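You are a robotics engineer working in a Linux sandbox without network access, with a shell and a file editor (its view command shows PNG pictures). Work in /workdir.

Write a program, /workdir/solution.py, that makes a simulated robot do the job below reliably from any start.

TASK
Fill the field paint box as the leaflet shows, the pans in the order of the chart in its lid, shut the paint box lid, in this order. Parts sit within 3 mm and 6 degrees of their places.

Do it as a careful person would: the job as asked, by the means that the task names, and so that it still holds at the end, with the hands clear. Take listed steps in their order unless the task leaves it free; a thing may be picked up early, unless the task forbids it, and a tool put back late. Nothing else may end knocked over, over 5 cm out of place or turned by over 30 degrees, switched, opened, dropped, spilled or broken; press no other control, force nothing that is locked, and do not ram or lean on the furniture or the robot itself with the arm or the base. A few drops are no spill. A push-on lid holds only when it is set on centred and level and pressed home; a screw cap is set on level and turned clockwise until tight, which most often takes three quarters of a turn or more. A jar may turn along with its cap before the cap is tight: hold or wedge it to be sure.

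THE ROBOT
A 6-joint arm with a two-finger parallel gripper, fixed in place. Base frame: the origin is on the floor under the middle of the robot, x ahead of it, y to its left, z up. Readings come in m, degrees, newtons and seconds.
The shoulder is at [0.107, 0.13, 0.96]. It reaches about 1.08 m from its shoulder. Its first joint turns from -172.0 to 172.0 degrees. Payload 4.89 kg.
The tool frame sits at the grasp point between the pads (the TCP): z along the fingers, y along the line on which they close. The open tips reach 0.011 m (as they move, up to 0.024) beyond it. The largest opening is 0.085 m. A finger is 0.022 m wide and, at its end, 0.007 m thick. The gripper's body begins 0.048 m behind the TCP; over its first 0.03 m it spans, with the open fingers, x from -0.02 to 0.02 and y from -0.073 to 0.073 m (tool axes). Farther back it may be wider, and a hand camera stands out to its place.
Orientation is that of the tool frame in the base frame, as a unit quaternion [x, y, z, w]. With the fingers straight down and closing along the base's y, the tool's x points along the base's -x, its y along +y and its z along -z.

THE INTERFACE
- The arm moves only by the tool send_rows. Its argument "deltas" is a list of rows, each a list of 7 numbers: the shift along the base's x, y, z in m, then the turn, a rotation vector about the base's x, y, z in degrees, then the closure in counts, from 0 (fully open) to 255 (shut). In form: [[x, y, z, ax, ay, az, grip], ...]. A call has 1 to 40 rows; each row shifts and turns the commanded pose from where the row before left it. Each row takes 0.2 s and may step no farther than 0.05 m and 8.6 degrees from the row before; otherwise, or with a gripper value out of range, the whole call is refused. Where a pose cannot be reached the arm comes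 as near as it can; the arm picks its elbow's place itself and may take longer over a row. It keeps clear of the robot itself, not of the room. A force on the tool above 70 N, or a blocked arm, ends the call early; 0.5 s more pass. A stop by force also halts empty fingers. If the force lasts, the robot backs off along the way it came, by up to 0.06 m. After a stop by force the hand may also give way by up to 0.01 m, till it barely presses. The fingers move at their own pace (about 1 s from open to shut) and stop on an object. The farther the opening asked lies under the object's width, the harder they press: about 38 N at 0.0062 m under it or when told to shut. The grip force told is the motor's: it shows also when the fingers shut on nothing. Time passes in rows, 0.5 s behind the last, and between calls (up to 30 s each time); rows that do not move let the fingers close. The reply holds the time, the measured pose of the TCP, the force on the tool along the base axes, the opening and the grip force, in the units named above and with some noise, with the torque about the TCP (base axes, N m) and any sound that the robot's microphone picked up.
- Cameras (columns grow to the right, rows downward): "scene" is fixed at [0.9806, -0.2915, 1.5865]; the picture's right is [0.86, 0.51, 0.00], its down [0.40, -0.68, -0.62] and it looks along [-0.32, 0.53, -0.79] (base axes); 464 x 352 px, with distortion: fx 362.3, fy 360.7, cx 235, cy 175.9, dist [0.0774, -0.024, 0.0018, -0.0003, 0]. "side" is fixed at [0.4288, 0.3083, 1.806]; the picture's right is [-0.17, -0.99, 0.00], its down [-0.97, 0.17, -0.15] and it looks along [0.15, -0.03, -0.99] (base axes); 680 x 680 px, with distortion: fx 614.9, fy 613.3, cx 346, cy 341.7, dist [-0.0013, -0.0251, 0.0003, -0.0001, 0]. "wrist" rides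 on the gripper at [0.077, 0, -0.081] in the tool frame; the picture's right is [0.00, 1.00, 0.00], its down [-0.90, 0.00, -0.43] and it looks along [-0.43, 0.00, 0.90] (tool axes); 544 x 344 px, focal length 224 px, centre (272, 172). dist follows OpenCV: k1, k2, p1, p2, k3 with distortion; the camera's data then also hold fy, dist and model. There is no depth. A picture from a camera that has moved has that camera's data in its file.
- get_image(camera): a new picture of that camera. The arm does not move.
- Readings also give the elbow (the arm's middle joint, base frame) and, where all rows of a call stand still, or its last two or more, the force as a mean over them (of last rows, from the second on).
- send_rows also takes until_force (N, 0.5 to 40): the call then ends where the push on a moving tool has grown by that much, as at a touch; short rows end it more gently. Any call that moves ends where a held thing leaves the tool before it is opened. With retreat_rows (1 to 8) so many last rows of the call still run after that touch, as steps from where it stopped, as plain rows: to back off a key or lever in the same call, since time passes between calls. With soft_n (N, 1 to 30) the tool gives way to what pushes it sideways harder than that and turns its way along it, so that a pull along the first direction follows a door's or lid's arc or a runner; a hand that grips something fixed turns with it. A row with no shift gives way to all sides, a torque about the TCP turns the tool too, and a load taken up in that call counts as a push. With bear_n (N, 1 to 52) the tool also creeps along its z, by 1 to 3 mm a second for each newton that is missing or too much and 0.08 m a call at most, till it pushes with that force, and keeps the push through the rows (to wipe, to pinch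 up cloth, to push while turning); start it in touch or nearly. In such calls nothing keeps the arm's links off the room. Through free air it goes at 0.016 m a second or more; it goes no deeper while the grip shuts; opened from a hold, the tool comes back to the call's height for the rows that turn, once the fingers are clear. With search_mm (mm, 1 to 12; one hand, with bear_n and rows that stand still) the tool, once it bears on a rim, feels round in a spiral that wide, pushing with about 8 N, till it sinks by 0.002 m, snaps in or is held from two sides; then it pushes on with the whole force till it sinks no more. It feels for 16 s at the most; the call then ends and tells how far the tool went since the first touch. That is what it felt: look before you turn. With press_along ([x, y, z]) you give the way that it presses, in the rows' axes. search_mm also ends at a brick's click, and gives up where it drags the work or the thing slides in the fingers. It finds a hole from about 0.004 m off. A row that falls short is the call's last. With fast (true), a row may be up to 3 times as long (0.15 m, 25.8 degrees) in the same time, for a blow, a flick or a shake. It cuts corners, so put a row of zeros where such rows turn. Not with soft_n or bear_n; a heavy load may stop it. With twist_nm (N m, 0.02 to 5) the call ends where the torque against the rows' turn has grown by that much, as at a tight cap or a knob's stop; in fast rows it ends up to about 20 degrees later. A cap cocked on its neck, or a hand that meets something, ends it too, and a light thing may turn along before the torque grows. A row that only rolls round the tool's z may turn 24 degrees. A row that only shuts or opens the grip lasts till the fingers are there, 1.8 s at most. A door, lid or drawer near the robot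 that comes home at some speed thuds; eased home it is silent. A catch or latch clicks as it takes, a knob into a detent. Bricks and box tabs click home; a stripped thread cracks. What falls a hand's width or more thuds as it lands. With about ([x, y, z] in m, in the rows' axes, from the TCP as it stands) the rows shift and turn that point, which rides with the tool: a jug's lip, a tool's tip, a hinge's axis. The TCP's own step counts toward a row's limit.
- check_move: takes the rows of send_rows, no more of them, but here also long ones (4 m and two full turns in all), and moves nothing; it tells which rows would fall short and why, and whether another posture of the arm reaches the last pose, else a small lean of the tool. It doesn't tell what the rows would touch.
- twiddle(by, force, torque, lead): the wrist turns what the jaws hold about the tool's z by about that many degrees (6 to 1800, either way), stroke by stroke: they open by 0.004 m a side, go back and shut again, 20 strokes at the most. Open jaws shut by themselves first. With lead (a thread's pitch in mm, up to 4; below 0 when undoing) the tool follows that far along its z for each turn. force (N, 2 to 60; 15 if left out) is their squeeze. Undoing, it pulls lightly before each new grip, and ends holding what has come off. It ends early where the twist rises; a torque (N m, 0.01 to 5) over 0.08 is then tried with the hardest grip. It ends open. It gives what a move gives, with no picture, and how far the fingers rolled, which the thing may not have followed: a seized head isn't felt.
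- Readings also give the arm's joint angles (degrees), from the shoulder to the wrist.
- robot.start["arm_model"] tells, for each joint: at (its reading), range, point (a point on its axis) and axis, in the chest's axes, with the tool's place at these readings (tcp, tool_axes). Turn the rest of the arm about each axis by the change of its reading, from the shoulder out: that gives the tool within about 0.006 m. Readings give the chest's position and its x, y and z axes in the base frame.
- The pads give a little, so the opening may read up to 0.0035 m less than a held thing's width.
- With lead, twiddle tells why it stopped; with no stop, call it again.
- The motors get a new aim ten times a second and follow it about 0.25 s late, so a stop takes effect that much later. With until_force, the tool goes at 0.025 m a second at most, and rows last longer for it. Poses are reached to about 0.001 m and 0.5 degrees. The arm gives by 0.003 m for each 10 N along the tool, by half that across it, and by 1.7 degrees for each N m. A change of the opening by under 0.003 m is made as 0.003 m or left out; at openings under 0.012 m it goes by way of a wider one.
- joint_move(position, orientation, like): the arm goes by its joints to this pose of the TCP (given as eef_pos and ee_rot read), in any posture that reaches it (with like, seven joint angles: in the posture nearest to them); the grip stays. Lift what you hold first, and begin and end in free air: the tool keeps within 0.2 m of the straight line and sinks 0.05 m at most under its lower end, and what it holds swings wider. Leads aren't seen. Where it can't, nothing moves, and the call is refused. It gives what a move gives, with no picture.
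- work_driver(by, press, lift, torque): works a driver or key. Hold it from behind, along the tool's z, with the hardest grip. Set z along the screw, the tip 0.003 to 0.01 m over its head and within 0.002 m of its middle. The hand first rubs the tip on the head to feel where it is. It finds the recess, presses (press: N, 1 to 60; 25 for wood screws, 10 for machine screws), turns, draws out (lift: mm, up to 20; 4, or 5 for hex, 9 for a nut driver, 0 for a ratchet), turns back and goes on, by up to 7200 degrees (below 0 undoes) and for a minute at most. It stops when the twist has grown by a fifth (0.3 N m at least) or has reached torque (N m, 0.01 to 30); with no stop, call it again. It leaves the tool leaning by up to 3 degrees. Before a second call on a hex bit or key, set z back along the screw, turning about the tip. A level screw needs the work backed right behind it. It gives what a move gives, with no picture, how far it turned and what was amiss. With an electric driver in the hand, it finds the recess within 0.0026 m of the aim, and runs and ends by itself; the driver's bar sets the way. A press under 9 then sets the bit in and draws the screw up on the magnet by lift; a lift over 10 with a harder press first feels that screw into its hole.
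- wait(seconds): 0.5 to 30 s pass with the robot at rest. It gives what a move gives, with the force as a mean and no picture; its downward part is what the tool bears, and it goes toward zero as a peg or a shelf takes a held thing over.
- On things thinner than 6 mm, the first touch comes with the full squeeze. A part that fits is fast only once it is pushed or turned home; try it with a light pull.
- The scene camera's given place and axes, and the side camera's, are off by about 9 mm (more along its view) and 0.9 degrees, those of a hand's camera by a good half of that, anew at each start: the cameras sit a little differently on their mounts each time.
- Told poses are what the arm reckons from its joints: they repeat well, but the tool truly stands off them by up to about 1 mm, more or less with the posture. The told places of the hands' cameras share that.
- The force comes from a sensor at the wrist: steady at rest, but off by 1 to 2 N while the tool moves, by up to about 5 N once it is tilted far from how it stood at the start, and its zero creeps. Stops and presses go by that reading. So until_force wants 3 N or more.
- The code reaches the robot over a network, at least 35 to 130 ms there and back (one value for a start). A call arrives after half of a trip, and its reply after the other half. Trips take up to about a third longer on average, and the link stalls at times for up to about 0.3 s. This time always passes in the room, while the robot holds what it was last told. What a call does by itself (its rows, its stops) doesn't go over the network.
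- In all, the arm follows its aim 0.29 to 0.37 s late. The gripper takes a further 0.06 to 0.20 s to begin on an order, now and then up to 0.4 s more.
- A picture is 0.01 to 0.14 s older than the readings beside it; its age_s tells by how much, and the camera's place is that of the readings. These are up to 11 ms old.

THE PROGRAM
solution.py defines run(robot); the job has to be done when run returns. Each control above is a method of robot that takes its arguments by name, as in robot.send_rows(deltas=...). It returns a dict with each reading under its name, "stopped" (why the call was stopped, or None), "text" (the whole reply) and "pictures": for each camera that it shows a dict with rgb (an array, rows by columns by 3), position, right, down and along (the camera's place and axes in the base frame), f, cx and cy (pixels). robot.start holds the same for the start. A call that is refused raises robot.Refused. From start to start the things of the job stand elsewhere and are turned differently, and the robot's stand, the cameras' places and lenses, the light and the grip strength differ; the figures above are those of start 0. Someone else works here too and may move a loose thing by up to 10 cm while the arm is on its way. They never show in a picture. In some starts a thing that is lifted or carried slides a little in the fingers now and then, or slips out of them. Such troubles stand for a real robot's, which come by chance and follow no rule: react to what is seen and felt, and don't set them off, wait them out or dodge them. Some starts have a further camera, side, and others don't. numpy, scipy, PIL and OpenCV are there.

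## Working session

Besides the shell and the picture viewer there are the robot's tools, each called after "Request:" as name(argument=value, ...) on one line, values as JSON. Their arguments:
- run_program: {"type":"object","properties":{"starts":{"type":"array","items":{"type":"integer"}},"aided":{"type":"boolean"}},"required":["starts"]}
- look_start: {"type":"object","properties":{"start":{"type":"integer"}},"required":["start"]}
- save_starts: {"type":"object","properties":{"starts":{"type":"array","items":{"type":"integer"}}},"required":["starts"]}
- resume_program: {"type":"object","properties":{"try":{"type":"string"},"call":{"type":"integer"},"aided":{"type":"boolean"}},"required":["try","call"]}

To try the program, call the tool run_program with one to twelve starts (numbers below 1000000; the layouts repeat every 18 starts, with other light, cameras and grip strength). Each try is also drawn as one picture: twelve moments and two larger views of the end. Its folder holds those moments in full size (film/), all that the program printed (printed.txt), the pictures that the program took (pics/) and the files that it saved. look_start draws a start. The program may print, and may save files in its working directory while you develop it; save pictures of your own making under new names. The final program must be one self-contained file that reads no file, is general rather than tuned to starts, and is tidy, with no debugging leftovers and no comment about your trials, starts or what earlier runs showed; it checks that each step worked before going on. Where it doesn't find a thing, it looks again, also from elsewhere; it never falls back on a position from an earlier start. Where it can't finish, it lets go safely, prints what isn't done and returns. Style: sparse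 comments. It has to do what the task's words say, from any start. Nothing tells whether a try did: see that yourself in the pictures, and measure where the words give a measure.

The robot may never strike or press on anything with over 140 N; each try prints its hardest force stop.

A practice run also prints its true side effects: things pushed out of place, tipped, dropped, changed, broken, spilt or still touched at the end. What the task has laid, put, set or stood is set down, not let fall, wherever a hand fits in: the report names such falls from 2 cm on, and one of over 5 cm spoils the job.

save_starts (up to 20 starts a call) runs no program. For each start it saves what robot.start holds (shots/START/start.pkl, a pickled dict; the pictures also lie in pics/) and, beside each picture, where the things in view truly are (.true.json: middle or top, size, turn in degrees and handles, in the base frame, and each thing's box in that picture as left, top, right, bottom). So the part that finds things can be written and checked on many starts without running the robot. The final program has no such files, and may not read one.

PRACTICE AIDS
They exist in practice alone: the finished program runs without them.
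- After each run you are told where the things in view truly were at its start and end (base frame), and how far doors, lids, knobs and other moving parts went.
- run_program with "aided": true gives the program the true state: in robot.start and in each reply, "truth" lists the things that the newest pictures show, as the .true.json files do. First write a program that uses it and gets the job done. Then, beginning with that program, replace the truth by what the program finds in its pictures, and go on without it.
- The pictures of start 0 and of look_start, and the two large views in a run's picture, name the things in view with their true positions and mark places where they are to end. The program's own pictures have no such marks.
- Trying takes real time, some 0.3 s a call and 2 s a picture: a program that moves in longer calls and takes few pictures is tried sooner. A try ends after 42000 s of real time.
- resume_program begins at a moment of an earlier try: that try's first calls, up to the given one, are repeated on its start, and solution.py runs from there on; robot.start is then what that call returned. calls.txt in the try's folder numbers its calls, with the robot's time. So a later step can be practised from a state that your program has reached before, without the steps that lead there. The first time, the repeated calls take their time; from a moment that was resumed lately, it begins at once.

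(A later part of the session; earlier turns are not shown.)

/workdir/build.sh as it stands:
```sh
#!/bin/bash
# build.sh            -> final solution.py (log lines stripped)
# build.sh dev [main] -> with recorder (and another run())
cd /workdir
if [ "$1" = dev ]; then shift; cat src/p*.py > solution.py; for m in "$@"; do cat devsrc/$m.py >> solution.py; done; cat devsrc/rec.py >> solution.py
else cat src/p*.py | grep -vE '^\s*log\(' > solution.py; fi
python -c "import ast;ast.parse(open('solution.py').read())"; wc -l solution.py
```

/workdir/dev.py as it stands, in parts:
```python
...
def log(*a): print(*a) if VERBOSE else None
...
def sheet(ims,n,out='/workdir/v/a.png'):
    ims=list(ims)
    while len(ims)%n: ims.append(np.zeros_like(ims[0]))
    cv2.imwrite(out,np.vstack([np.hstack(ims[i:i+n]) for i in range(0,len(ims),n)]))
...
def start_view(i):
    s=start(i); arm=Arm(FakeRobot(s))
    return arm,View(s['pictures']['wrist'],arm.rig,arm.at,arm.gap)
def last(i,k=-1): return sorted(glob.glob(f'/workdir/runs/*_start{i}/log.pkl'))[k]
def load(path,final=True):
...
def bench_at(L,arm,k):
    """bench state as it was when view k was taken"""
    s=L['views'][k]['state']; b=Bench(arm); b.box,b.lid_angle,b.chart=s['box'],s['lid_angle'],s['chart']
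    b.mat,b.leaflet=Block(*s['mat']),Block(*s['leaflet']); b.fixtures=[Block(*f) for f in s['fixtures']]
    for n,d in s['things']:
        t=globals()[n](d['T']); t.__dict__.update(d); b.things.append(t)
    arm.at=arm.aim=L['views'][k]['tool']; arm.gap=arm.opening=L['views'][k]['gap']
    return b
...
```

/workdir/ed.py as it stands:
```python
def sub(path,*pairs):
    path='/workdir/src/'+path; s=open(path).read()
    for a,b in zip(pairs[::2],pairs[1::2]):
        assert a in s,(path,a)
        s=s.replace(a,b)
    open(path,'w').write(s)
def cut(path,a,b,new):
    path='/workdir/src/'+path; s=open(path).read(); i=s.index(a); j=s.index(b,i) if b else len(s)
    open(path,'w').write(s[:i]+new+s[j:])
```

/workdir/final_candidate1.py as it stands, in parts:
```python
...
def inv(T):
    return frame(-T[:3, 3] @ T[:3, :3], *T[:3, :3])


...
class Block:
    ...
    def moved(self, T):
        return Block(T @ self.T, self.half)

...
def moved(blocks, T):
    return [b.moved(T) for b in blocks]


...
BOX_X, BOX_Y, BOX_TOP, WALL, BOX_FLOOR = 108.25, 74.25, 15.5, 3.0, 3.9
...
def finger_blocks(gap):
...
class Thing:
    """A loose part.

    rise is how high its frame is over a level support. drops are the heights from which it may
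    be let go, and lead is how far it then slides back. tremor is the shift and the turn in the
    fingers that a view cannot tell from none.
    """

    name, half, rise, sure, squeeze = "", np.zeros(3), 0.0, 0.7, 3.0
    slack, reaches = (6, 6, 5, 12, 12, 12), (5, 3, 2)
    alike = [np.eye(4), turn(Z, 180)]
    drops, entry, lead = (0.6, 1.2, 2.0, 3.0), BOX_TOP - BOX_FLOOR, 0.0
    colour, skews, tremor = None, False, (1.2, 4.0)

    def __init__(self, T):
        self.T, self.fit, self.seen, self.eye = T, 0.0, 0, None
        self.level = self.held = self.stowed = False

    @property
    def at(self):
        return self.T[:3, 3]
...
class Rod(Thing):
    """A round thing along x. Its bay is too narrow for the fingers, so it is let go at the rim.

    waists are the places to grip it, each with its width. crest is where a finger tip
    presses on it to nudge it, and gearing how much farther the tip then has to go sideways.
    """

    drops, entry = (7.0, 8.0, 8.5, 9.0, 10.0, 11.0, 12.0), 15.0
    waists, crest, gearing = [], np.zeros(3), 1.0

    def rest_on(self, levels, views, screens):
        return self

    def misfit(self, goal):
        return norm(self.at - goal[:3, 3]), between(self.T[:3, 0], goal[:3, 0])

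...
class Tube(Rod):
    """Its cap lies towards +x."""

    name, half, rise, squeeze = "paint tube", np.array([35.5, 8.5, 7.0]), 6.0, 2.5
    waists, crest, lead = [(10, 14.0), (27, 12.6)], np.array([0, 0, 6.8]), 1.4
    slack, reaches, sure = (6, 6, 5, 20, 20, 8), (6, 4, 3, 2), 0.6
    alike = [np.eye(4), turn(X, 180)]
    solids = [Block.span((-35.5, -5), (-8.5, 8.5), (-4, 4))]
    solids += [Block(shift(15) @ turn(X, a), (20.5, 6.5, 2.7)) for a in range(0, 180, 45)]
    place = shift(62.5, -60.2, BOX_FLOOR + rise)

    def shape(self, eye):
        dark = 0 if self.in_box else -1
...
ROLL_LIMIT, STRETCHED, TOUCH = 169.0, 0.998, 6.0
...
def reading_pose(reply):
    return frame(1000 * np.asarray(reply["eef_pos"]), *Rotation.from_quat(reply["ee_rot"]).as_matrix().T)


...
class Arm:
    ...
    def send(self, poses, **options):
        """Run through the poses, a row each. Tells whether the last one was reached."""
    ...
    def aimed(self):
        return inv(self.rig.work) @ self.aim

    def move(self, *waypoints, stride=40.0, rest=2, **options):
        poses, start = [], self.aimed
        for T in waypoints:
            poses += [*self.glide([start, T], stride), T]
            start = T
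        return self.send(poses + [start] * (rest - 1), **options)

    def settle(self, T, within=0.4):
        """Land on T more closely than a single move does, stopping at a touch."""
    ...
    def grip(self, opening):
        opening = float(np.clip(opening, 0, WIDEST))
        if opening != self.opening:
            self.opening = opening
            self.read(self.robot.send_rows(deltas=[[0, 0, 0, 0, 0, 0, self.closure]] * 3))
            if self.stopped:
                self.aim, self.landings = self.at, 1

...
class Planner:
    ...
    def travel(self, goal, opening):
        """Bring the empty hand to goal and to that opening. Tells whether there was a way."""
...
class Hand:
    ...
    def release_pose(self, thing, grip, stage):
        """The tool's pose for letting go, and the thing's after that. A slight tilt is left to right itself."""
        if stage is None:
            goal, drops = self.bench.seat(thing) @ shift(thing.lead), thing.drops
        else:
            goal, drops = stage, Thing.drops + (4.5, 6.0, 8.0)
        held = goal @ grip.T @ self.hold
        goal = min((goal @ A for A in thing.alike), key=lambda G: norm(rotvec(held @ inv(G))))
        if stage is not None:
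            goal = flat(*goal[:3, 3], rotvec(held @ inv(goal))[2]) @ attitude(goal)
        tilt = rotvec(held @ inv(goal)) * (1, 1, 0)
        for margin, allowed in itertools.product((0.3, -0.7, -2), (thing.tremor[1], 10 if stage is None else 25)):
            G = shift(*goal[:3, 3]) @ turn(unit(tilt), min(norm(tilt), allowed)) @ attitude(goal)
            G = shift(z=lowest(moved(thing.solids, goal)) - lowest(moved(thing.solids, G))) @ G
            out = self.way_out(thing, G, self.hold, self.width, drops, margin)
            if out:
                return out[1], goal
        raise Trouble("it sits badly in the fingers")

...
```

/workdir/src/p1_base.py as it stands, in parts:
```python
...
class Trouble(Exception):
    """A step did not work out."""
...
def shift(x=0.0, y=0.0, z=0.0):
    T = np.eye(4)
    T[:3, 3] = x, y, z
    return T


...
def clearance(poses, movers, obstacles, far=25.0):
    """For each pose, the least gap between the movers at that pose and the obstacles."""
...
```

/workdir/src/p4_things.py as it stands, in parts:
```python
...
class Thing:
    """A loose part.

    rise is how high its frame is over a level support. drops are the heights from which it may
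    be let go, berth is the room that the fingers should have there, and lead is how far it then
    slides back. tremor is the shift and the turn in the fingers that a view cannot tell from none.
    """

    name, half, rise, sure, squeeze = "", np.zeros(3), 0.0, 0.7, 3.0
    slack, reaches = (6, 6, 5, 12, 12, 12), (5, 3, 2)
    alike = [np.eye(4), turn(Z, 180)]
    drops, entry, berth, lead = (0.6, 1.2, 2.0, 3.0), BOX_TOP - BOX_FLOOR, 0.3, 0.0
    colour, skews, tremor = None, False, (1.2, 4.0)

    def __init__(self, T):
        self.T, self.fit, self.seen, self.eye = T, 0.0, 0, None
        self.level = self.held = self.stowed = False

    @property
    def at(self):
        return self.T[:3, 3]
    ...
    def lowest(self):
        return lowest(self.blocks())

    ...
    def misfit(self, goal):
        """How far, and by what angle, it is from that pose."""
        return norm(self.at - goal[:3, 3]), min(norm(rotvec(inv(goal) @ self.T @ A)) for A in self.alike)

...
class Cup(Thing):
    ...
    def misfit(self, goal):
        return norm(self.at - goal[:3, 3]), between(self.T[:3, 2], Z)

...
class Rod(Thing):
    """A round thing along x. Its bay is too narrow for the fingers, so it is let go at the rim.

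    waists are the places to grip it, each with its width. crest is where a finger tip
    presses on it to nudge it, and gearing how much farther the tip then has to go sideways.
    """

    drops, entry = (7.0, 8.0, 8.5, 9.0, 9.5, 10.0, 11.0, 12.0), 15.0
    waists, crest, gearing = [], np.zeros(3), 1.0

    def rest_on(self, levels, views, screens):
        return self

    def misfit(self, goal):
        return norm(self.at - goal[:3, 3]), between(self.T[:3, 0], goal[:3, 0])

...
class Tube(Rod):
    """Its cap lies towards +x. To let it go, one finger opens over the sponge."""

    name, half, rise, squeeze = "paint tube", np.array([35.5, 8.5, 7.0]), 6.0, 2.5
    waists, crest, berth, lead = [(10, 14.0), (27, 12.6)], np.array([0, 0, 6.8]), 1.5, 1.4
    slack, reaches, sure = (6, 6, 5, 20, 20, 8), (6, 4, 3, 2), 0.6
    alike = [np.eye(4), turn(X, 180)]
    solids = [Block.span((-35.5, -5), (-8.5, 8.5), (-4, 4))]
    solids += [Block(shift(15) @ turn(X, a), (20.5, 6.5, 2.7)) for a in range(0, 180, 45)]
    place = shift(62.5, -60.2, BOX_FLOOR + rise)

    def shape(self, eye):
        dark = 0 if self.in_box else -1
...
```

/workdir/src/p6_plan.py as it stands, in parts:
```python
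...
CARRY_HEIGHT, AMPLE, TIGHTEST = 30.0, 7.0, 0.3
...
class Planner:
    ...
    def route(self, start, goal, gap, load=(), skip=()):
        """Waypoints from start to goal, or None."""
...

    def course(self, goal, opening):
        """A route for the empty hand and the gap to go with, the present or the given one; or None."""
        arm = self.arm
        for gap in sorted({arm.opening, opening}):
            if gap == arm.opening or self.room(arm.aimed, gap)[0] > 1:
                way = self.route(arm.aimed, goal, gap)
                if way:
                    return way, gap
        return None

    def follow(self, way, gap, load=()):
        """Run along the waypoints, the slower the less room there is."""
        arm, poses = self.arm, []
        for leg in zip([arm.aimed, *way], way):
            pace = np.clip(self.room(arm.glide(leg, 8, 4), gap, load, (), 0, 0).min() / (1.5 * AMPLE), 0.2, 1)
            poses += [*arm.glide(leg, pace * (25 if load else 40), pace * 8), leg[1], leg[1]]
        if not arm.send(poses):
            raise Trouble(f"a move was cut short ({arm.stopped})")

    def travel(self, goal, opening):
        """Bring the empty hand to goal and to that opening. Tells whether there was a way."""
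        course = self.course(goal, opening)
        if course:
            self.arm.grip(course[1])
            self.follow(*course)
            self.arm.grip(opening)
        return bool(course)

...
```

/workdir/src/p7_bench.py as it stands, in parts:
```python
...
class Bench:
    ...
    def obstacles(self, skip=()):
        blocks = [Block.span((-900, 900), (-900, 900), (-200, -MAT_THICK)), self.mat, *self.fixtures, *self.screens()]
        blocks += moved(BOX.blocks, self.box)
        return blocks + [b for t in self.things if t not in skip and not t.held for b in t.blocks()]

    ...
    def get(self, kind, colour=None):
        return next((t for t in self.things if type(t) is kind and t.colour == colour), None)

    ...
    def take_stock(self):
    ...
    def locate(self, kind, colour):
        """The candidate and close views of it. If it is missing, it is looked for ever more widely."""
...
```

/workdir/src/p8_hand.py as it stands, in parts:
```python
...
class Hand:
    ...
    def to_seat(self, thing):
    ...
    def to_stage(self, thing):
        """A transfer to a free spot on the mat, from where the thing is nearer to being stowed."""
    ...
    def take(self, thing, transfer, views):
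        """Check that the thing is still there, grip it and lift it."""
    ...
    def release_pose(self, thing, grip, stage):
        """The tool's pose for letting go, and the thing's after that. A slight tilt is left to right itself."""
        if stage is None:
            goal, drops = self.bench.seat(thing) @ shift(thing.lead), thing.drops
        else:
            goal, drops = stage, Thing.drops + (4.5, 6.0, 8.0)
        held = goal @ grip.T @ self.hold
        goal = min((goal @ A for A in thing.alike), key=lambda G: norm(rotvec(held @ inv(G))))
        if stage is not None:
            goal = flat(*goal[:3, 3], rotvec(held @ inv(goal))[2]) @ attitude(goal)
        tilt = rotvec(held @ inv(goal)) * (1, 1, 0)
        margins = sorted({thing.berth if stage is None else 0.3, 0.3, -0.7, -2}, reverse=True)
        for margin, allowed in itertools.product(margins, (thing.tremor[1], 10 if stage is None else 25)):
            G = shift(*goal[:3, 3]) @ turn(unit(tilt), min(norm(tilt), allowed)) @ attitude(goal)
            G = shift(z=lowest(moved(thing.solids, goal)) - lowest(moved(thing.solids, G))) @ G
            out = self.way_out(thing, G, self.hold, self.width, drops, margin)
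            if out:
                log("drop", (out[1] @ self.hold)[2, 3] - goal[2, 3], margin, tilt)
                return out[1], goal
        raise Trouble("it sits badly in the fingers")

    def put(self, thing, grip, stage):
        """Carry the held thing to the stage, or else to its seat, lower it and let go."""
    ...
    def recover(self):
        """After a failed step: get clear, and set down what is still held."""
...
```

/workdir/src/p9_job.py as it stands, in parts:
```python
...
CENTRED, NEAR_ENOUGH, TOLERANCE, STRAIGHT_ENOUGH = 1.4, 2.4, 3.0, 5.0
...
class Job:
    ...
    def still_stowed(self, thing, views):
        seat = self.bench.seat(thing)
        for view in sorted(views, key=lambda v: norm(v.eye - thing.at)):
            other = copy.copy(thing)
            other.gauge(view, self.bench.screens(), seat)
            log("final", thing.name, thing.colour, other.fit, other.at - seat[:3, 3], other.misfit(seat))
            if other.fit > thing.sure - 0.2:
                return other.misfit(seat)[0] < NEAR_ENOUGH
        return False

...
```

```bash
cd /workdir && cat > t_a.py <<'E'
from dev import *
for r,a,b in (('027_start1009',570,584),('026_start1009',686,696),('027_start1012',490,499)):
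    L=pickle.load(open(f'runs/{r}/log.pkl','rb')); print(r)
    for i in range(a,b):
        n,kw,rp=L['calls'][i]
        if n=='send_rows':
            T=inv(L['work'])@reading_pose(rp); g=1000*rp['finger_gap']
            print(i+1,len(kw['deltas']),kw['deltas'][0][6],'gap %.1f'%g,'F',rp['finger_force'],rp['contact_force'],'tcp',T[:3,3].round(1),'tips z %.1f'%lowest(moved(finger_blocks(g),T)),'z',T[:3,2].round(2),'x',T[:3,0].round(2),rp['stopped'],rp.get('heard'),'t %.1f'%rp['time'])
        else: print(i+1,n)
    del L
E
timeout 400 python3 t_a.py
```

```text
027_start1009
571 3 220 gap 14.8 F 17.6 [-0.1, 0.0, 1.0] tcp [210.   30.7  28.7] tips z 3.4 z [ 0.04 -0.04 -1.  ] x [-0.23  0.97 -0.04] None None t 1349.0
572 get_image
573 6 220 gap 14.8 F 18.3 [-0.5, 0.2, 0.4] tcp [209.3  30.3  59.5] tips z 34.2 z [ 0.04 -0.04 -1.  ] x [-0.23  0.97 -0.04] None None t 1351.0
574 18 220 gap 14.8 F 17.9 [-0.4, 0.4, -0.1] tcp [ 74.4 -59.5  56.3] tips z 31.8 z [-0.  0. -1.] x [-1.  0.  0.] None None t 1355.9
575 get_image
576 4 220 gap 14.8 F 17.9 [-0.4, 0.4, 1.4] tcp [ 74.1 -60.   49.7] tips z 25.2 z [-0.  0. -1.] x [-1.  0.  0.] None None t 1357.6
577 5 220 gap 14.8 F 17.8 [-0.4, 0.2, 1.4] tcp [ 74.1 -60.   49.7] tips z 25.2 z [-0.  0. -1.] x [-1.  0.  0.] None None t 1359.3
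578 12 220 gap 14.8 F 18.2 [0.0, -0.1, 0.8] tcp [ 74.3 -59.9  42. ] tips z 17.5 z [-0.  0. -1.] x [-1.  0.  0.] None None t 1362.5
579 3 198 gap 18.8 F 0.1 [0.2, 0.2, 1.2] tcp [ 74.3 -59.9  42. ] tips z 17.6 z [-0.  0. -1.] x [-1.    0.01  0.  ] None None t 1364.2
580 6 198 gap 18.8 F 0.0 [-0.9, 0.3, 1.1] tcp [ 73.8 -60.3  71.9] tips z 47.5 z [-0.  0. -1.] x [-1.    0.01  0.  ] None None t 1366.1
581 9 198 gap 18.8 F 0.1 [-0.4, 0.0, 0.3] tcp [ 96.3 -60.4  45.5] tips z 18.8 z [-0.34 -0.   -0.94] x [-0.94  0.    0.34] None None t 1368.9
582 3 0 gap 85.2 F 0.1 [-0.4, -0.1, 0.5] tcp [ 96.3 -60.4  45.6] tips z 31.5 z [-0.34 -0.   -0.94] x [-0.94  0.    0.34] None None t 1371.1
583 get_image
584 4 0 gap 85.2 F 0.0 [-1.4, -0.2, 0.0] tcp [113.  -17.3  44.4] tips z 31.7 z [-0.18  0.   -0.98] x [-0.98 -0.    0.18] None None t 1373.0
026_start1009
687 4 220 gap 14.8 F 16.3 [-0.2, 0.0, 0.9] tcp [ 74.  -60.4  49.6] tips z 25.1 z [-0.   -0.01 -1.  ] x [-1.    0.01  0.  ] None None t 1559.0
688 5 220 gap 14.8 F 16.0 [-0.2, 0.3, 0.8] tcp [ 73.8 -60.4  49.8] tips z 25.3 z [-0.   -0.01 -1.  ] x [-1.    0.01  0.  ] None None t 1560.7
689 5 220 gap 14.8 F 15.8 [-0.5, 0.1, 0.7] tcp [ 73.8 -60.4  49.8] tips z 25.3 z [-0.   -0.01 -1.  ] x [-1.    0.01  0.  ] None None t 1562.6
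690 14 220 gap 14.8 F 16.4 [-0.4, 0.3, 1.8] tcp [ 73.8 -60.1  40.3] tips z 15.8 z [-0.   -0.01 -1.  ] x [-1.    0.01  0.  ] None None t 1566.1
691 3 198 gap 19.2 F 0.2 [-1.6, 0.4, 3.7] tcp [ 73.5 -60.3  40.2] tips z 15.8 z [ 0. -0. -1.] x [-1.    0.01 -0.  ] None None t 1567.6
692 6 198 gap 18.8 F 0.0 [0.0, 0.4, 0.5] tcp [ 73.5 -60.3  69.7] tips z 45.4 z [ 0.  0. -1.] x [-1.    0.01  0.  ] None None t 1569.6
693 9 198 gap 18.8 F 0.0 [-0.8, 0.0, 0.3] tcp [ 95.3 -60.1  46.1] tips z 19.5 z [-0.34  0.   -0.94] x [-0.94  0.    0.34] None None t 1572.5
694 3 0 gap 85.2 F 0.1 [-0.6, 0.6, 0.0] tcp [ 95.5 -60.1  46.1] tips z 32.1 z [-0.34  0.   -0.94] x [-0.94 -0.    0.34] None None t 1574.9
695 get_image
696 7 0 gap 85.2 F 0.0 [-0.7, -0.2, -0.1] tcp [118.5 -17.5  38.1] tips z 24.1 z [-0.34  0.   -0.94] x [-0.94 -0.    0.34] None None t 1577.5
027_start1012
491 4 220 gap 14.7 F 18.2 [-0.1, -0.4, 0.7] tcp [ 74.1 -59.8  50.2] tips z 25.7 z [ 0. -0. -1.] x [ 1. -0.  0.] None None t 1017.9
492 5 220 gap 14.7 F 18.2 [-0.2, -0.3, 0.9] tcp [ 74.1 -59.8  50.3] tips z 25.8 z [ 0. -0. -1.] x [ 1. -0.  0.] None None t 1019.6
493 13 220 gap 14.7 F 18.7 [0.0, -0.3, 0.2] tcp [ 74.1 -59.5  41.7] tips z 17.2 z [ 0. -0. -1.] x [ 1. -0.  0.] None None t 1022.9
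494 3 198 gap 18.9 F 0.0 [0.2, -0.1, 0.3] tcp [ 74.1 -59.5  41.7] tips z 17.3 z [ 0. -0. -1.] x [1.   0.01 0.  ] None None t 1024.4
495 6 198 gap 18.9 F 0.0 [-0.1, -0.3, -0.2] tcp [ 74.  -60.   71.6] tips z 47.2 z [ 0. -0. -1.] x [1.   0.01 0.  ] None None t 1026.2
496 9 198 gap 18.9 F 0.2 [0.4, 0.5, 0.8] tcp [ 31.5 -60.6  44.6] tips z 18.0 z [ 0.34  0.   -0.94] x [0.94 0.   0.34] None None t 1029.0
497 3 0 gap 85.1 F 0.1 [0.2, 0.8, 1.1] tcp [ 31.5 -60.6  44.7] tips z 30.7 z [ 0.34  0.   -0.94] x [0.94 0.   0.34] None None t 1031.3
498 get_image
499 4 0 gap 85.1 F 0.1 [0.0, 0.6, 0.0] tcp [ 55.7 -17.9  42.6] tips z 29.9 z [ 0.17  0.   -0.99] x [0.99 0.   0.17] None None t 1033.5
```

```bash
cd /workdir && python3 - <<'E'
from ed import *
sub('p4_things.py','''    be let go, berth is the room that the fingers should have there, and lead is how far it then
    slides back. tremor is the shift and the turn in the fingers that a view cannot tell from none.
''','''    be let go, and lead is how far it then slides back. tremor is the shift and the turn in the
    fingers that a view cannot tell from none.
''','''    drops, entry, berth, lead = (0.6, 1.2, 2.0, 3.0), BOX_TOP - BOX_FLOOR, 0.3, 0.0
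''','''    drops, entry, lead = (0.6, 1.2, 2.0, 3.0), BOX_TOP - BOX_FLOOR, 0.0
''','(7.0, 8.0, 8.5, 9.0, 9.5, 10.0, 11.0, 12.0), 15.0','(7.0, 8.0, 8.5, 9.0, 10.0, 11.0, 12.0), 15.0',
'''    """Its cap lies towards +x. To let it go, one finger opens over the sponge."""''','''    """Its cap lies towards +x."""''',
'waists, crest, berth, lead = [(10, 14.0), (27, 12.6)], np.array([0, 0, 6.8]), 1.5, 1.4','waists, crest, lead = [(10, 14.0), (27, 12.6)], np.array([0, 0, 6.8]), 1.4')
sub('p8_hand.py','''        margins = sorted({thing.berth if stage is None else 0.3, 0.3, -0.7, -2}, reverse=True)
        for margin, allowed in itertools.product(margins, (thing.tremor[1], 10 if stage is None else 25)):
''','''        for margin, allowed in itertools.product((0.3, -0.7, -2), (thing.tremor[1], 10 if stage is None else 25)):
''')
cut('p6_plan.py','    def course(self, goal, opening):','    def follow(','''    def sweep_room(self, T, opening):
        """The room that the fingers have at T on their way to that opening."""
        gaps = np.linspace(self.arm.opening, opening, 7)
        return clearance(T[None], [b for gap in gaps for b in finger_blocks(gap)], self.obstacles())[0]

    def course(self, goal, opening):
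        """The empty hand's waypoints before and after it changes to that opening; or None."""
        start, gap = self.arm.aimed, self.arm.opening
        spots = [start, shift(z=15) @ start] * (opening != gap)
        spots.insert(1 if opening < gap else 0, goal)
        for room, spot in sorted(((self.sweep_room(T, opening), T) for T in spots), key=lambda s: -min(s[0], AMPLE)):
            if room > (TIGHTEST if spot is goal else 2):
                before = [] if spot is start else self.route(start, spot, gap)
                after = [] if spot is goal or before is None else self.route(spot, goal, opening)
                if before is not None and after is not None:
                    return before, after
        return None

''')
sub('p6_plan.py','''            self.arm.grip(course[1])
            self.follow(*course)
            self.arm.grip(opening)
''','''            self.follow(course[0], self.arm.opening)
            self.arm.grip(opening)
            self.follow(course[1], opening)
''','''        if not arm.send(poses):
            raise Trouble(f"a move''','''        if poses and not arm.send(poses):
            raise Trouble(f"a move''')
sub('p9_job.py','''                return other.misfit(seat)[0] < NEAR_ENOUGH
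''','''                thing.T = other.T
                return thing.misfit(seat)[0] < NEAR_ENOUGH
''')
E
grep -n "def clearance" -A22 src/p1_base.py; grep -n "course(" src/*.py
cat > t_a.py <<'E'
from dev import *
for r in ('027_start1012','026_start1012','022_start23','024_start23'):
    L=pickle.load(open(f'runs/{r}/log.pkl','rb')); print(r)
    for j,l in enumerate(L['lines']):
        if 'plan sponge' in l:
            g=next((m for m in L['lines'][j:j+4] if 'gripped' in m),None)
            if not g: continue
            c=int(g.split()[0][1:]); cl=L['calls'][c-1][1]['deltas'][0][6]; out=[]
            for n,kw,rp in L['calls'][c-1:c+16]:
                if n=='send_rows':
                    if kw['deltas'][0][6]!=cl: break
                    out.append('%.1f/%.1f%s'%(1000*rp['finger_gap'],rp['finger_force'],'!' if rp['stopped'] else ''))
            print('  ',c,cl,'dt %.1f'%(L['calls'][c-1][2]['time']-L['calls'][c-2][2]['time']),' '.join(out))
    del L
E
timeout 500 python3 t_a.py
```

```text
141:def clearance(poses, movers, obstacles, far=25.0):
142-    """For each pose, the least gap between the movers at that pose and the obstacles."""
143-    A = (poses[:, None] @ np.array([b.T for b in movers])).reshape(-1, 4, 4)
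144-    size_a = np.tile([b.half for b in movers], (len(poses), 1))
145-    B, size_b = np.array([b.T for b in obstacles]), np.array([b.half for b in obstacles])
146-    offset = np.einsum("nmi,mij->nmj", A[:, None, :3, 3] - B[:, :3, 3], B[:, :3, :3])
147-    n, m = np.nonzero(norm(np.maximum(abs(offset) - size_b, 0), axis=2) < norm(size_a, axis=1)[:, None] + far)
148-    R, t, a, b = B[m, :3, :3].transpose(0, 2, 1) @ A[n, :3, :3], offset[n, m], size_a[n], size_b[m]
149-    S = abs(R)
150-    gaps = [abs(t) - b - (S * a[:, None]).sum(2),
151-            abs((R * t[:, :, None]).sum(1)) - a - (S * b[:, :, None]).sum(1)]
152-    up, down = [1, 2, 0], [2, 0, 1]
153-    for i, j, k in zip(range(3), up, down):
154-        across = (abs(t[:, [k]] * R[:, j] - t[:, [j]] * R[:, k]) - b[:, [j]] * S[:, k] - b[:, [k]] * S[:, j]
155-                  - a[:, up] * S[:, i, down] - a[:, down] * S[:, i, up])
156-        sine = np.sqrt(np.maximum(1 - R[:, i] ** 2, 1e-9))
157-        gaps.append(np.where(sine > 0.05, across / sine, -np.inf))
158-    least = np.full(len(poses), far)
159-    np.minimum.at(least, n // len(movers), np.hstack(gaps).max(1))
160-    return least
161-
162-
163-class Shape:
src/p6_plan.py:127:    def course(self, goal, opening):
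src/p6_plan.py:151:        course = self.course(goal, opening)
src/p8_hand.py:66:                and self.plan.course(above, pick.opening) is not None)
src/p8_hand.py:361:            if self.plan.course(shift(z=DRAG_HEIGHT) @ T, gap):
027_start1012
   404 189 dt 2.9 24.1/5.3 24.1/4.6 24.1/4.6 24.1/4.2 24.1/4.4 24.1/4.9
   424 159 dt 2.3 31.5/0.0
   437 159 dt 1.7 31.1/4.5 31.1/4.1 31.1/4.4 31.1/4.4 31.1/3.9 31.1/4.6 31.1/4.4 31.1/3.6 31.1/4.4 31.1/4.0 31.1/4.6
   540 159 dt 2.1 42.0/0.0!
   553 159 dt 1.7 33.3/3.3 33.3/3.0 33.3/3.1 33.3/2.9 33.3/2.7 33.3/3.5 33.6/3.7
   574 159 dt 1.9 28.3/13.9
   587 159 dt 2.4 33.3/5.5 34.3/11.6! 32.5/0.1! 31.8/0.1 31.8/0.1
   602 159 dt 1.9 31.5/4.9 31.1/4.7 31.1/3.7 31.1/4.6 31.1/4.4 31.1/4.0
026_start1012
   403 189 dt 2.5 23.4/0.7
   416 189 dt 2.3 23.4/5.2 23.4/4.7 23.4/4.9 23.4/5.1 23.4/4.6 23.4/4.9
   436 159 dt 1.7 33.6/2.9 33.6/3.4 33.6/3.0 33.6/2.9 33.6/2.7 33.6/2.5 33.6/3.0 33.6/2.9 33.6/3.0 33.6/2.8 33.6/3.1
   558 159 dt 2.4 35.7/8.3 31.8/0.0! 31.8/0.1 31.8/0.1 31.8/0.1
   573 159 dt 2.3 33.3/4.2 33.3/4.1 33.3/3.6 33.3/3.6 33.3/3.2 33.3/3.6 33.3/4.1
022_start23
   454 189 dt 2.4 27.5/12.0! 23.5/5.4 23.5/5.9 23.5/5.5 23.5/6.2 23.5/6.3
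   474 159 dt 2.3 37.2/5.7 32.3/0.0! 32.3/0.0 32.3/0.1 32.3/0.0
   489 159 dt 2.4 31.5/5.3 31.5/5.2 31.5/5.7 31.5/4.6 31.5/5.7 31.5/5.5 31.5/5.4 31.5/5.3 31.5/5.1
024_start23
   460 189 dt 2.6 23.9/7.3 23.5/5.7 23.5/5.9 23.5/6.1 23.5/5.9 23.5/5.6 23.5/5.9
   481 159 dt 2.6 41.6/0.2!
   494 159 dt 2.3 41.6/0.0
   507 159 dt 3.0 29.2/15.6
   520 159 dt 2.5 34.0/11.5 31.5/4.9 31.9/0.0! 31.9/0.1 31.9/0.1 31.9/0.0
   540 159 dt 2.9 32.8/2.4 33.6/3.8 33.6/3.8 33.6/4.1 33.6/3.7 33.6/3.5
```

```bash
cd /workdir && cat > t_a.py <<'E'
from dev import *
ims=[]
for r,cs in (('027_start1012',(424,540,574,587)),('024_start23',(481,494,507,520))):
    L=pickle.load(open(f'runs/{r}/log.pkl','rb')); print(r)
    for c in cs:
        rp=L['calls'][c-1][2]
        print(c,rp['text'][:330].replace('\n',' | '))
        for d in (1,2):
            n,kw,q=L['calls'][c-1+d]
            if n=='get_image': ims.append(cv2.resize(q['pictures']['wrist']['rgb'][130:300,172:372,::-1],None,fx=2,fy=2))
    del L
sheet(ims,4)
E
timeout 500 python3 t_a.py; for d in runs/01[5-9]_start* runs/02[0-7]_start*; do [ -f $d/log.txt ] && echo "${d#runs/} $(grep -A4 'plan sponge' $d/log.txt | grep gripped | awk '{printf "%s/%s(%s) ",$4,$5,int($NF)}') tube $(grep -A4 'plan paint tube' $d/log.txt | grep gripped | tail -1 | awk '{print $5}')"; done | cut -c1-170
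```

```text
027_start1012
424 time: 874.2 | eef_pos: [0.2196, -0.638, 0.7818] | ee_rot: [0.385, 0.923, -0.001, 0.001] | contact_force: [0.6, -0.4, 0.0] | mean force: [0.1, 0.09, 2.0] | ft_torque: [0.06, 0.09, -0.05] | finger_gap: 0.0315 | finger_force: 0.0 | joint angles: [-87.7, 37.9, 0.0, 96.0, 134.1, 90.0, -42.4] | elbow: [0.078, -0.26, 1.2951] | joints allow a turn about th
540 time: 1109.9 | eef_pos: [0.4074, -0.5316, 0.7882] | ee_rot: [0.927, 0.375, 0.001, -0.008] | contact_force: [0.0, -0.3, 0.7] | mean force: [-0.04, 0.04, 1.62] | ft_torque: [0.04, 0.02, -0.05] | finger_gap: 0.042 | finger_force: 0.0 | joint angles: [-69.1, 35.2, 0.0, 99.4, 133.7, 89.8, 66.9] | elbow: [0.154, -0.226, 1.3069] | joints allow a turn abou
574 time: 1180.9 | eef_pos: [0.3259, -0.6175, 0.7824] | ee_rot: [0.924, 0.383, 0.001, 0.0] | contact_force: [-0.2, -0.5, 2.5] | mean force: [0.02, -0.81, 1.38] | ft_torque: [0.17, 0.05, -0.04] | finger_gap: 0.0283 | finger_force: 13.9 | joint angles: [-78.2, 39.4, 0.0, 93.0, 132.4, 89.9, 56.7] | elbow: [0.1221, -0.2623, 1.2888] | joints allow a turn ab
587 time: 1206.8 | eef_pos: [0.3255, -0.618, 0.7819] | ee_rot: [0.923, 0.385, 0.0, 0.001] | contact_force: [0.3, -0.6, 0.5] | mean force: [0.28, -0.4, 1.58] | ft_torque: [0.07, 0.05, -0.05] | finger_gap: 0.0333 | finger_force: 5.5 | joint angles: [-78.3, 39.4, 0.0, 93.1, 132.5, 90.0, 56.5] | elbow: [0.1219, -0.2631, 1.2881] | joints allow a turn about 
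024_start23
481 time: 1019.2 | eef_pos: [0.7519, 0.1908, 0.7809] | ee_rot: [0.794, -0.607, -0.001, -0.002] | contact_force: [-0.6, -0.2, 0.5] | mean force: [-0.28, -0.47, 1.48] | ft_torque: [0.04, -0.09, 0.03] | finger_gap: 0.0416 | finger_force: 0.2 | joint angles: [4.6, 44.2, 0.0, 84.0, 128.2, 89.8, -100.6] | elbow: [0.355, 0.031, 1.2651] | joints allow a turn a
494 time: 1044.4 | eef_pos: [0.7514, 0.1904, 0.7807] | ee_rot: [0.607, 0.794, 0.0, 0.001] | contact_force: [-0.2, -0.2, 0.1] | mean force: [-0.58, 0.01, 1.56] | ft_torque: [0.05, -0.03, 0.02] | finger_gap: 0.0416 | finger_force: 0.0 | joint angles: [4.7, 44.2, 0.0, 84.0, 128.2, 90.1, 79.5] | elbow: [0.355, 0.0311, 1.2649] | joints allow a turn about th
507 time: 1070.1 | eef_pos: [0.7508, 0.1901, 0.7812] | ee_rot: [0.613, 0.79, 0.0, -0.001] | contact_force: [-0.2, 0.1, 2.0] | mean force: [-0.16, -0.1, 1.69] | ft_torque: [0.0, -0.03, 0.01] | finger_gap: 0.0292 | finger_force: 15.6 | joint angles: [4.6, 44.1, 0.0, 84.0, 128.1, 89.9, 80.2] | elbow: [0.3539, 0.0311, 1.265] | joints allow a turn about the
520 time: 1095.7 | eef_pos: [0.7505, 0.191, 0.7808] | ee_rot: [0.618, 0.786, -0.001, -0.002] | contact_force: [-0.2, -0.5, 0.4] | mean force: [-0.44, -0.53, 1.15] | ft_torque: [0.08, -0.03, 0.01] | finger_gap: 0.034 | finger_force: 11.5 | joint angles: [4.7, 44.2, 0.0, 83.9, 127.9, 89.9, 81.0] | elbow: [0.3549, 0.0311, 1.265] | joints allow a turn abou
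015_start1  tube 
015_start17  tube 
015_start3  tube 
015_start5  tube 
015_start6  tube 
015_start8  tube 
015_start9  tube 
016_start9  tube 
017_start17 33.50/4.80(44)  tube 18.80
017_start3 34.00/4.40(44)  tube 18.60
017_start6 33.70/4.30(44)  tube 20.00
018_start10 33.20/4.00(44)  tube 17.30
018_start11 34.00/3.20(44)  tube 20.50
018_start12 33.20/2.50(44)  tube 20.40
018_start13 34.80/9.60(44)  tube 17.30
018_start14 32.90/3.00(44) 32.90/3.20(44)  tube 17.10
018_start15 32.80/4.70(44) 38.10/13.20(44)  tube 16.90
018_start16 23.50/5.90(34) 33.50/4.20(44)  tube 17.50
019_start17  tube 
019_start6  tube 
020_start19 33.50/4.00(44)  tube 18.60
020_start24 34.10/3.50(44)  tube 18.30
020_start26 33.10/2.80(44)  tube 18.70
020_start35 33.40/3.90(44)  tube 18.90
021_start19 33.20/3.70(44)  tube 17.90
021_start21 33.70/2.90(44)  tube 17.20
021_start24 34.10/3.30(44)  tube 18.20
021_start29 33.10/3.00(44)  tube 20.50
022_start23 27.50/12.00(34) 37.20/5.70(44) 31.50/5.30(44)  tube 17.00
022_start25 33.50/4.40(44)  tube 18.60
022_start27 33.60/3.30(44)  tube 17.80
022_start28 33.60/2.70(44)  tube 16.80
022_start30 31.90/4.50(44)  tube 20.10
022_start32 33.50/2.80(44)  tube 20.20
022_start34 22.10/7.60(34) 32.60/3.60(44)  tube 19.50
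022_start39 34.10/3.50(44)  tube 
023_start39 34.10/3.50(44) 34.10/4.10(44)  tube 18.40
024_start20 39.30/13.60(44)  tube 18.40
024_start23 23.90/7.30(34) 41.60/0.20(44) 41.60/0.00(44) 29.20/15.60(44) 34.00/11.50(44) 32.80/2.40(44)  tube 16.90
024_start31 34.00/3.30(44)  tube 6.10
024_start57 33.60/4.00(44)  tube 5.70
026_start1009 33.60/3.20(44) 33.60/3.10(44) 33.20/3.60(44)  tube 16.60
026_start1012 23.40/0.70(34) 23.40/5.20(34) 33.60/2.90(44) 35.70/8.30(44) 33.30/4.20(44)  tube 18.70
027_start1009 33.60/3.10(44) 24.40/4.40(34) 33.60/3.20(44)  tube 17.60
027_start1012 24.10/5.30(34) 31.50/0.00(44) 31.10/4.50(44) 42.00/0.00(44) 33.30/3.30(44) 28.30/13.90(44) 33.30/5.50(44) 31.50/4.90(44)  tube 18.60
```

```bash
cd /workdir && cat > devsrc/exp5.py <<'E'


# ---- dev experiment: ways of closing on the sponge
def _work(self):
    arm, bench, hand = self.arm, self.bench, self.hand
    bench.take_stock()
    thing, views = bench.locate(Sponge, None)
    transfer = hand.to_stage(thing)
    for _ in range(4):
        try:
            hand.take(thing, transfer, views)
            hand.put(thing, transfer.grip, transfer.stage)
            break
        except Trouble:
            hand.recover()
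            thing, views = bench.locate(Sponge, None)
            transfer = hand.to_stage(thing)
    ways = {"direct": [32], "touch": [45, 32], "steps": [44, 40, 36, 32], "light": [36], "hard": [44, 27]}
    for k in range(6):
        thing, views = bench.locate(Sponge, None)
        pick = hand.to_seat(thing).pick
        hand.plan.travel(shift(z=30) @ pick.T, 60)
        arm.settle(shift(z=15) @ pick.T, 0.7)
        arm.move(pick.T, stride=3, until_force=TOUCH)
        for name in list(ways)[k % 5:] + list(ways)[:k % 5]:
            out = []
            for opening in ways[name]:
                arm.grip(opening)
            for _ in range(4):
                out.append(f"{arm.gap:.1f}/{arm.squeeze:.1f}{'!' if arm.stopped else ''}")
                arm.move(arm.aimed, rest=1)
            log("EXP", name, " ".join(out))
            arm.grip(48)
            arm.grip(60)
        arm.move(shift(z=30) @ pick.T, stride=8)


Job.work = _work
E
./build.sh dev exp5
```

```text
2467 solution.py
```

Request:
run_program(starts=[23,1012], aided=true)

```text
start 23: the program ran to its end; ended at 98 s after 41 calls; force stops 0; side effects: none; picture: runs/028_start23/film.png
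truly, at the start (base frame, m): pan holder middle [0.472, 0.655, 0.768], turned -45.0 degrees; paint pan middle [0.343, 0.655, 0.757], turned -143.0 degrees; paint pan middle [0.673, 0.25, 0.757], turned -105.0 degrees; paint pan middle [0.382, 0.433, 0.757], turned -72.0 degrees; paint pan middle [0.48, 0.309, 0.757], turned -135.0 degrees; paint pan middle [0.945, 0.235, 0.746], turned -43.0 degrees; paint pan middle [0.221, 0.572, 0.752], turned 64.0 degrees; paint pan middle [0.81, 0.299, 0.757], turned -145.0 degrees; paint pan middle [0.36, 0.493, 0.757], turned 78.0 degrees; paint pan middle [0.688, 0.494, 0.757], turned 46.0 degrees; paint pan middle [0.61, 0.629, 0.757], turned -173.0 degrees; paint pan middle [0.274, 0.601, 0.757], turned -125.0 degrees; paint pan middle [0.843, 0.112, 0.746], turned -38.0 degrees; travel brush middle [0.825, 0.344, 0.762], turned -45.0 degrees; gouache tube middle [0.732, 0.289, 0.757], turned -26.0 degrees; small sponge middle [0.92, 0.335, 0.757], turned 102.0 degrees
truly, at the end (base frame, m): pan holder middle [0.472, 0.655, 0.768], turned -45.0 degrees; paint pan middle [0.343, 0.655, 0.757], turned -143.0 degrees; paint pan middle [0.673, 0.25, 0.757], turned -105.0 degrees; paint pan middle [0.382, 0.433, 0.757], turned -72.0 degrees; paint pan middle [0.48, 0.309, 0.757], turned -135.0 degrees; paint pan middle [0.945, 0.235, 0.746], turned -43.0 degrees; paint pan middle [0.221, 0.572, 0.752], turned 64.0 degrees; paint pan middle [0.81, 0.299, 0.757], turned -145.0 degrees; paint pan middle [0.36, 0.493, 0.757], turned 78.0 degrees; paint pan middle [0.688, 0.494, 0.757], turned 46.0 degrees; paint pan middle [0.61, 0.629, 0.757], turned -173.0 degrees; paint pan middle [0.274, 0.601, 0.757], turned -125.0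 degrees; paint pan middle [0.843, 0.112, 0.746], turned -38.0 degrees; travel brush middle [0.825, 0.344, 0.762], turned -45.0 degrees; gouache tube middle [0.732, 0.289, 0.757], turned -26.0 degrees; small sponge middle [0.92, 0.335, 0.757], turned 102.0 degrees
Stopped: can't multiply sequence by non-int of type 'numpy.bool'
Not done: pan holder, paint pan 1, paint pan 2, paint pan 3, paint pan 4, paint pan 5, paint pan 6, paint pan 7, paint pan 8, paint pan 9, paint pan 10, paint pan 11, paint pan 12, water cup, sponge, brush, paint tube, shutting the lid.
cpu 45 calls 41 views 19

start 1012: the program ran to its end; ended at 89 s after 41 calls; force stops 0; side effects: none; picture: runs/028_start1012/film.png
truly, at the start (base frame, m): pan holder middle [0.726, -0.401, 0.768], turned -135.0 degrees; paint pan middle [0.739, -0.248, 0.752], turned 5.0 degrees; paint pan middle [0.28, -0.638, 0.757], turned -159.0 degrees; paint pan middle [0.303, -0.489, 0.757], turned -146.0 degrees; paint pan middle [0.579, -0.639, 0.757], turned -171.0 degrees; paint pan middle [0.185, -0.579, 0.757], turned 158.0 degrees; paint pan middle [0.613, -0.21, 0.757], turned -135.0 degrees; paint pan middle [0.375, -0.706, 0.757], turned -113.0 degrees; paint pan middle [0.571, -0.252, 0.757], turned -135.0 degrees; paint pan middle [0.38, -0.619, 0.757], turned -75.0 degrees; paint pan middle [0.298, -0.55, 0.757], turned 99.0 degrees; paint pan middle [0.675, -0.313, 0.757], turned 34.0 degrees; paint pan middle [0.287, -0.86, 0.746], turned -45.0 degrees; travel brush middle [0.415, -0.754, 0.762], turned -135.0 degrees; gouache tube middle [0.315, -0.688, 0.757], turned 74.0 degrees; small sponge middle [0.215, -0.744, 0.748], turned 152.0 degrees
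truly, at the end (base frame, m): pan holder middle [0.726, -0.401, 0.768], turned -135.0 degrees; paint pan middle [0.739, -0.248, 0.752], turned 5.0 degrees; paint pan middle [0.28, -0.638, 0.757], turned -159.0 degrees; paint pan middle [0.303, -0.489, 0.757], turned -146.0 degrees; paint pan middle [0.579, -0.639, 0.757], turned -171.0 degrees; paint pan middle [0.185, -0.579, 0.757], turned 158.0 degrees; paint pan middle [0.613, -0.21, 0.757], turned -135.0 degrees; paint pan middle [0.375, -0.706, 0.757], turned -113.0 degrees; paint pan middle [0.571, -0.252, 0.757], turned -135.0 degrees; paint pan middle [0.38, -0.619, 0.757], turned -75.0 degrees; paint pan middle [0.298, -0.55, 0.757], turned 99.0 degrees; paint pan middle [0.675, -0.313, 0.757], turned 34.0 degrees; paint pan middle [0.287, -0.86, 0.746], turned -45.0 degrees; travel brush middle [0.415, -0.754, 0.762], turned -135.0 degrees; gouache tube middle [0.315, -0.688, 0.757], turned 74.0 degrees; small sponge middle [0.215, -0.744, 0.748], turned 152.0 degrees
Stopped: can't multiply sequence by non-int of type 'numpy.bool'
Not done: pan holder, paint pan 1, paint pan 2, paint pan 3, paint pan 4, paint pan 5, paint pan 6, paint pan 7, paint pan 8, paint pan 9, paint pan 10, paint pan 11, paint pan 12, water cup, sponge, brush, paint tube, shutting the lid.
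cpu 34 calls 41 views 19
```

```bash
cd /workdir && for s in 23 1012; do echo == $s; grep -E "EXP|TROUBLE" runs/028_start$s/log.txt | cut -d' ' -f4- | sort -s -k1,1; done
```

```text
== 23
== 1012
```

```bash
cd /workdir && python3 - <<'E'
from ed import *
sub('p6_plan.py','''        spots = [start, shift(z=15) @ start] * (opening != gap)
''','''        spots = [] if opening == gap else [start, shift(z=15) @ start]
''')
E
sed -n '70,200p' dev.py | grep -n "def " ; grep -n "def bench_at" -A16 dev.py; ls t_mc*.py; cat $(ls -t t_mc*.py | head -1)
```

```text
5:def bench_at(L,arm,k):
13:def calls(L,arm,a,b):
19:def overlay(v,t,half=45,sc=3,blocks=()):
21:def truth_bench(i):
74:def bench_at(L,arm,k):
75-    """bench state as it was when view k was taken"""
76-    s=L['views'][k]['state']; b=Bench(arm); b.box,b.lid_angle,b.chart=s['box'],s['lid_angle'],s['chart']
77-    b.mat,b.leaflet=Block(*s['mat']),Block(*s['leaflet']); b.fixtures=[Block(*f) for f in s['fixtures']]
78-    for n,d in s['things']:
79-        t=globals()[n](d['T']); t.__dict__.update(d); b.things.append(t)
80-    arm.at=arm.aim=L['views'][k]['tool']; arm.gap=arm.opening=L['views'][k]['gap']
81-    return b
82-def calls(L,arm,a,b):
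83-    for c in range(a,b+1):
84-        n,kw,r=L['calls'][c-1]
85-        if n!='send_rows': print(c,n); continue
86-        P=inv(arm.rig.work)@reading_pose(r); d=np.array(kw['deltas'])
87-        print(c,len(d),'d',(inv(arm.rig.work)[:3,:3]@d[:,:3].sum(0)*1000).round(1),'g',int(d[-1,6]),'p',P[:3,3].round(1),'F',np.round(r.get('mean force',r['contact_force']),1),'gap',round(r['finger_gap']*1000,1),r['finger_force'],r['stopped'] or '',r['text'][r['text'].find('sound'):][:40] if 'sound' in r['text'] else '')
88-def overlay(v,t,half=45,sc=3,blocks=()):
89-    img=big(v,sc); draw(v,t.shape(apply(inv(t.T),v.eye)),t.T,img,sc,blocks=moved(blocks,inv(t.T)),fingers=not t.held); return crop(v,t.at,half,sc,img)
90-def truth_bench(i):
t_mc.py
t_mc2.py
t_mc3.py
t_mc4.py
from t_mc import *
def stroke(self,T,way,gap,h): 
    print(f'   drag {way[:2].round()} gap {gap} lean {lean(T):.0f}',end=''); self.arm.at=self.arm.aim=self.arm.rig.work@shift(*way+h*Z)@T; self.arm.gap=self.arm.opening=gap
    w=self.plan.route(self.arm.aimed,tool_pose((-200,-20,160),90),gap); print(' out',w is not None,end='')
    self.arm.at=self.arm.aim=self.arm.rig.work@tool_pose((-200,-20,160),90); self.arm.gap=self.arm.opening=45
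Hand.stroke=stroke
for a in sys.argv[1:]:
    reg,seed=a.split(':'); n,arm,b,h,t=make(int(seed),REG[reg]); t0=time.time(); print(a,n,t.at.round(),end='')
    for k in range(4):
        try: h.drag(t)
        except Trouble as e: print('  ',e,end=''); break
        if h.to_seat(t) or h.to_stage(t): print('  GRIP',end=''); break
    print(f' {time.time()-t0:.0f}s',flush=True)
```

```bash
cd /workdir && cat > t_course.py <<'E'
from dev import *
for r in sys.argv[1:]:
    L,arm,V=load(r); W=L['views']; n=0; stats=collections.Counter(); t0=time.time()
    def cmd(k):
        return next(85*(1-kw['deltas'][-1][6]/255) for nm,kw,_ in L['calls'][W[k]['call']::-1] if nm=='send_rows')
    for k in range(18,len(W)-1):
        if W[k+1]['call']-W[k]['call']>4 or any(d['held'] for _,d in W[k]['state']['things']+W[k+1]['state']['things']): continue
        a,g=cmd(k),cmd(k+1)
        if abs(a-g)<0.5: continue
        b=bench_at(L,arm,k+1); arm.at=arm.aim=W[k]['tool']; arm.gap=arm.opening=a
        goal=inv(arm.rig.work)@W[k+1]['tool']; p=b.plan
        old=p.sweep_room(goal if g>a else arm.aimed,g)
        c=p.course(goal,g)
        kind='NONE' if c is None else 'start' if not c[0] else 'goal' if not c[1] else 'raised'
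        stats[kind]+=1
        if c is None or old<0.3: print('  ',r,k,kind,'%.0f->%.0f'%(a,g),'old sweep %.1f'%old,arm.aimed[:3,3].round(),goal[:3,3].round())
    print(r,dict(stats),'%.0fs'%(time.time()-t0),flush=True); del L,V,W
E
(timeout 560 python3 t_course.py 024_start57 024_start23 021_start24 022_start30 027_start1009 > /tmp/c1.txt 2>&1 &
timeout 560 python3 t_course.py 021_start19 022_start32 022_start34 021_start29 020_start35 > /tmp/c2.txt 2>&1; wait); cat /tmp/c1.txt /tmp/c2.txt
```

```text
024_start57 {'start': 20, 'goal': 14} 16s
024_start23 {'start': 26, 'goal': 15} 21s
021_start24 {'start': 23, 'goal': 15} 26s
022_start30 {'start': 21, 'goal': 15} 15s
027_start1009 {'start': 25, 'goal': 13, 'raised': 1} 21s
021_start19 {'start': 23, 'goal': 14} 22s
022_start32 {'start': 26, 'goal': 13} 18s
022_start34 {'start': 21, 'goal': 14} 13s
021_start29 {'start': 26, 'goal': 13} 14s
020_start35 {'start': 23, 'goal': 13} 17s
```

```bash
cd /workdir && cat > t_a.py <<'E'
from dev import *
L,arm,V=load('027_start1009'); b=bench_at(L,arm,148)
arm.at=arm.aim=reading_pose(L['calls'][579][2]); arm.gap=arm.opening=19.1
goal=inv(arm.rig.work)@L['views'][148]['tool']
print('sweep at goal',b.plan.sweep_room(goal,85),'at start',b.plan.sweep_room(arm.aimed,85),[len(w) for w in b.plan.course(goal,85)])
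E
timeout 200 python3 t_a.py; ./build.sh dev exp5
```

```text
sweep at goal -1.5806231439424578 at start 25.0 [0, 1]
2467 solution.py
```

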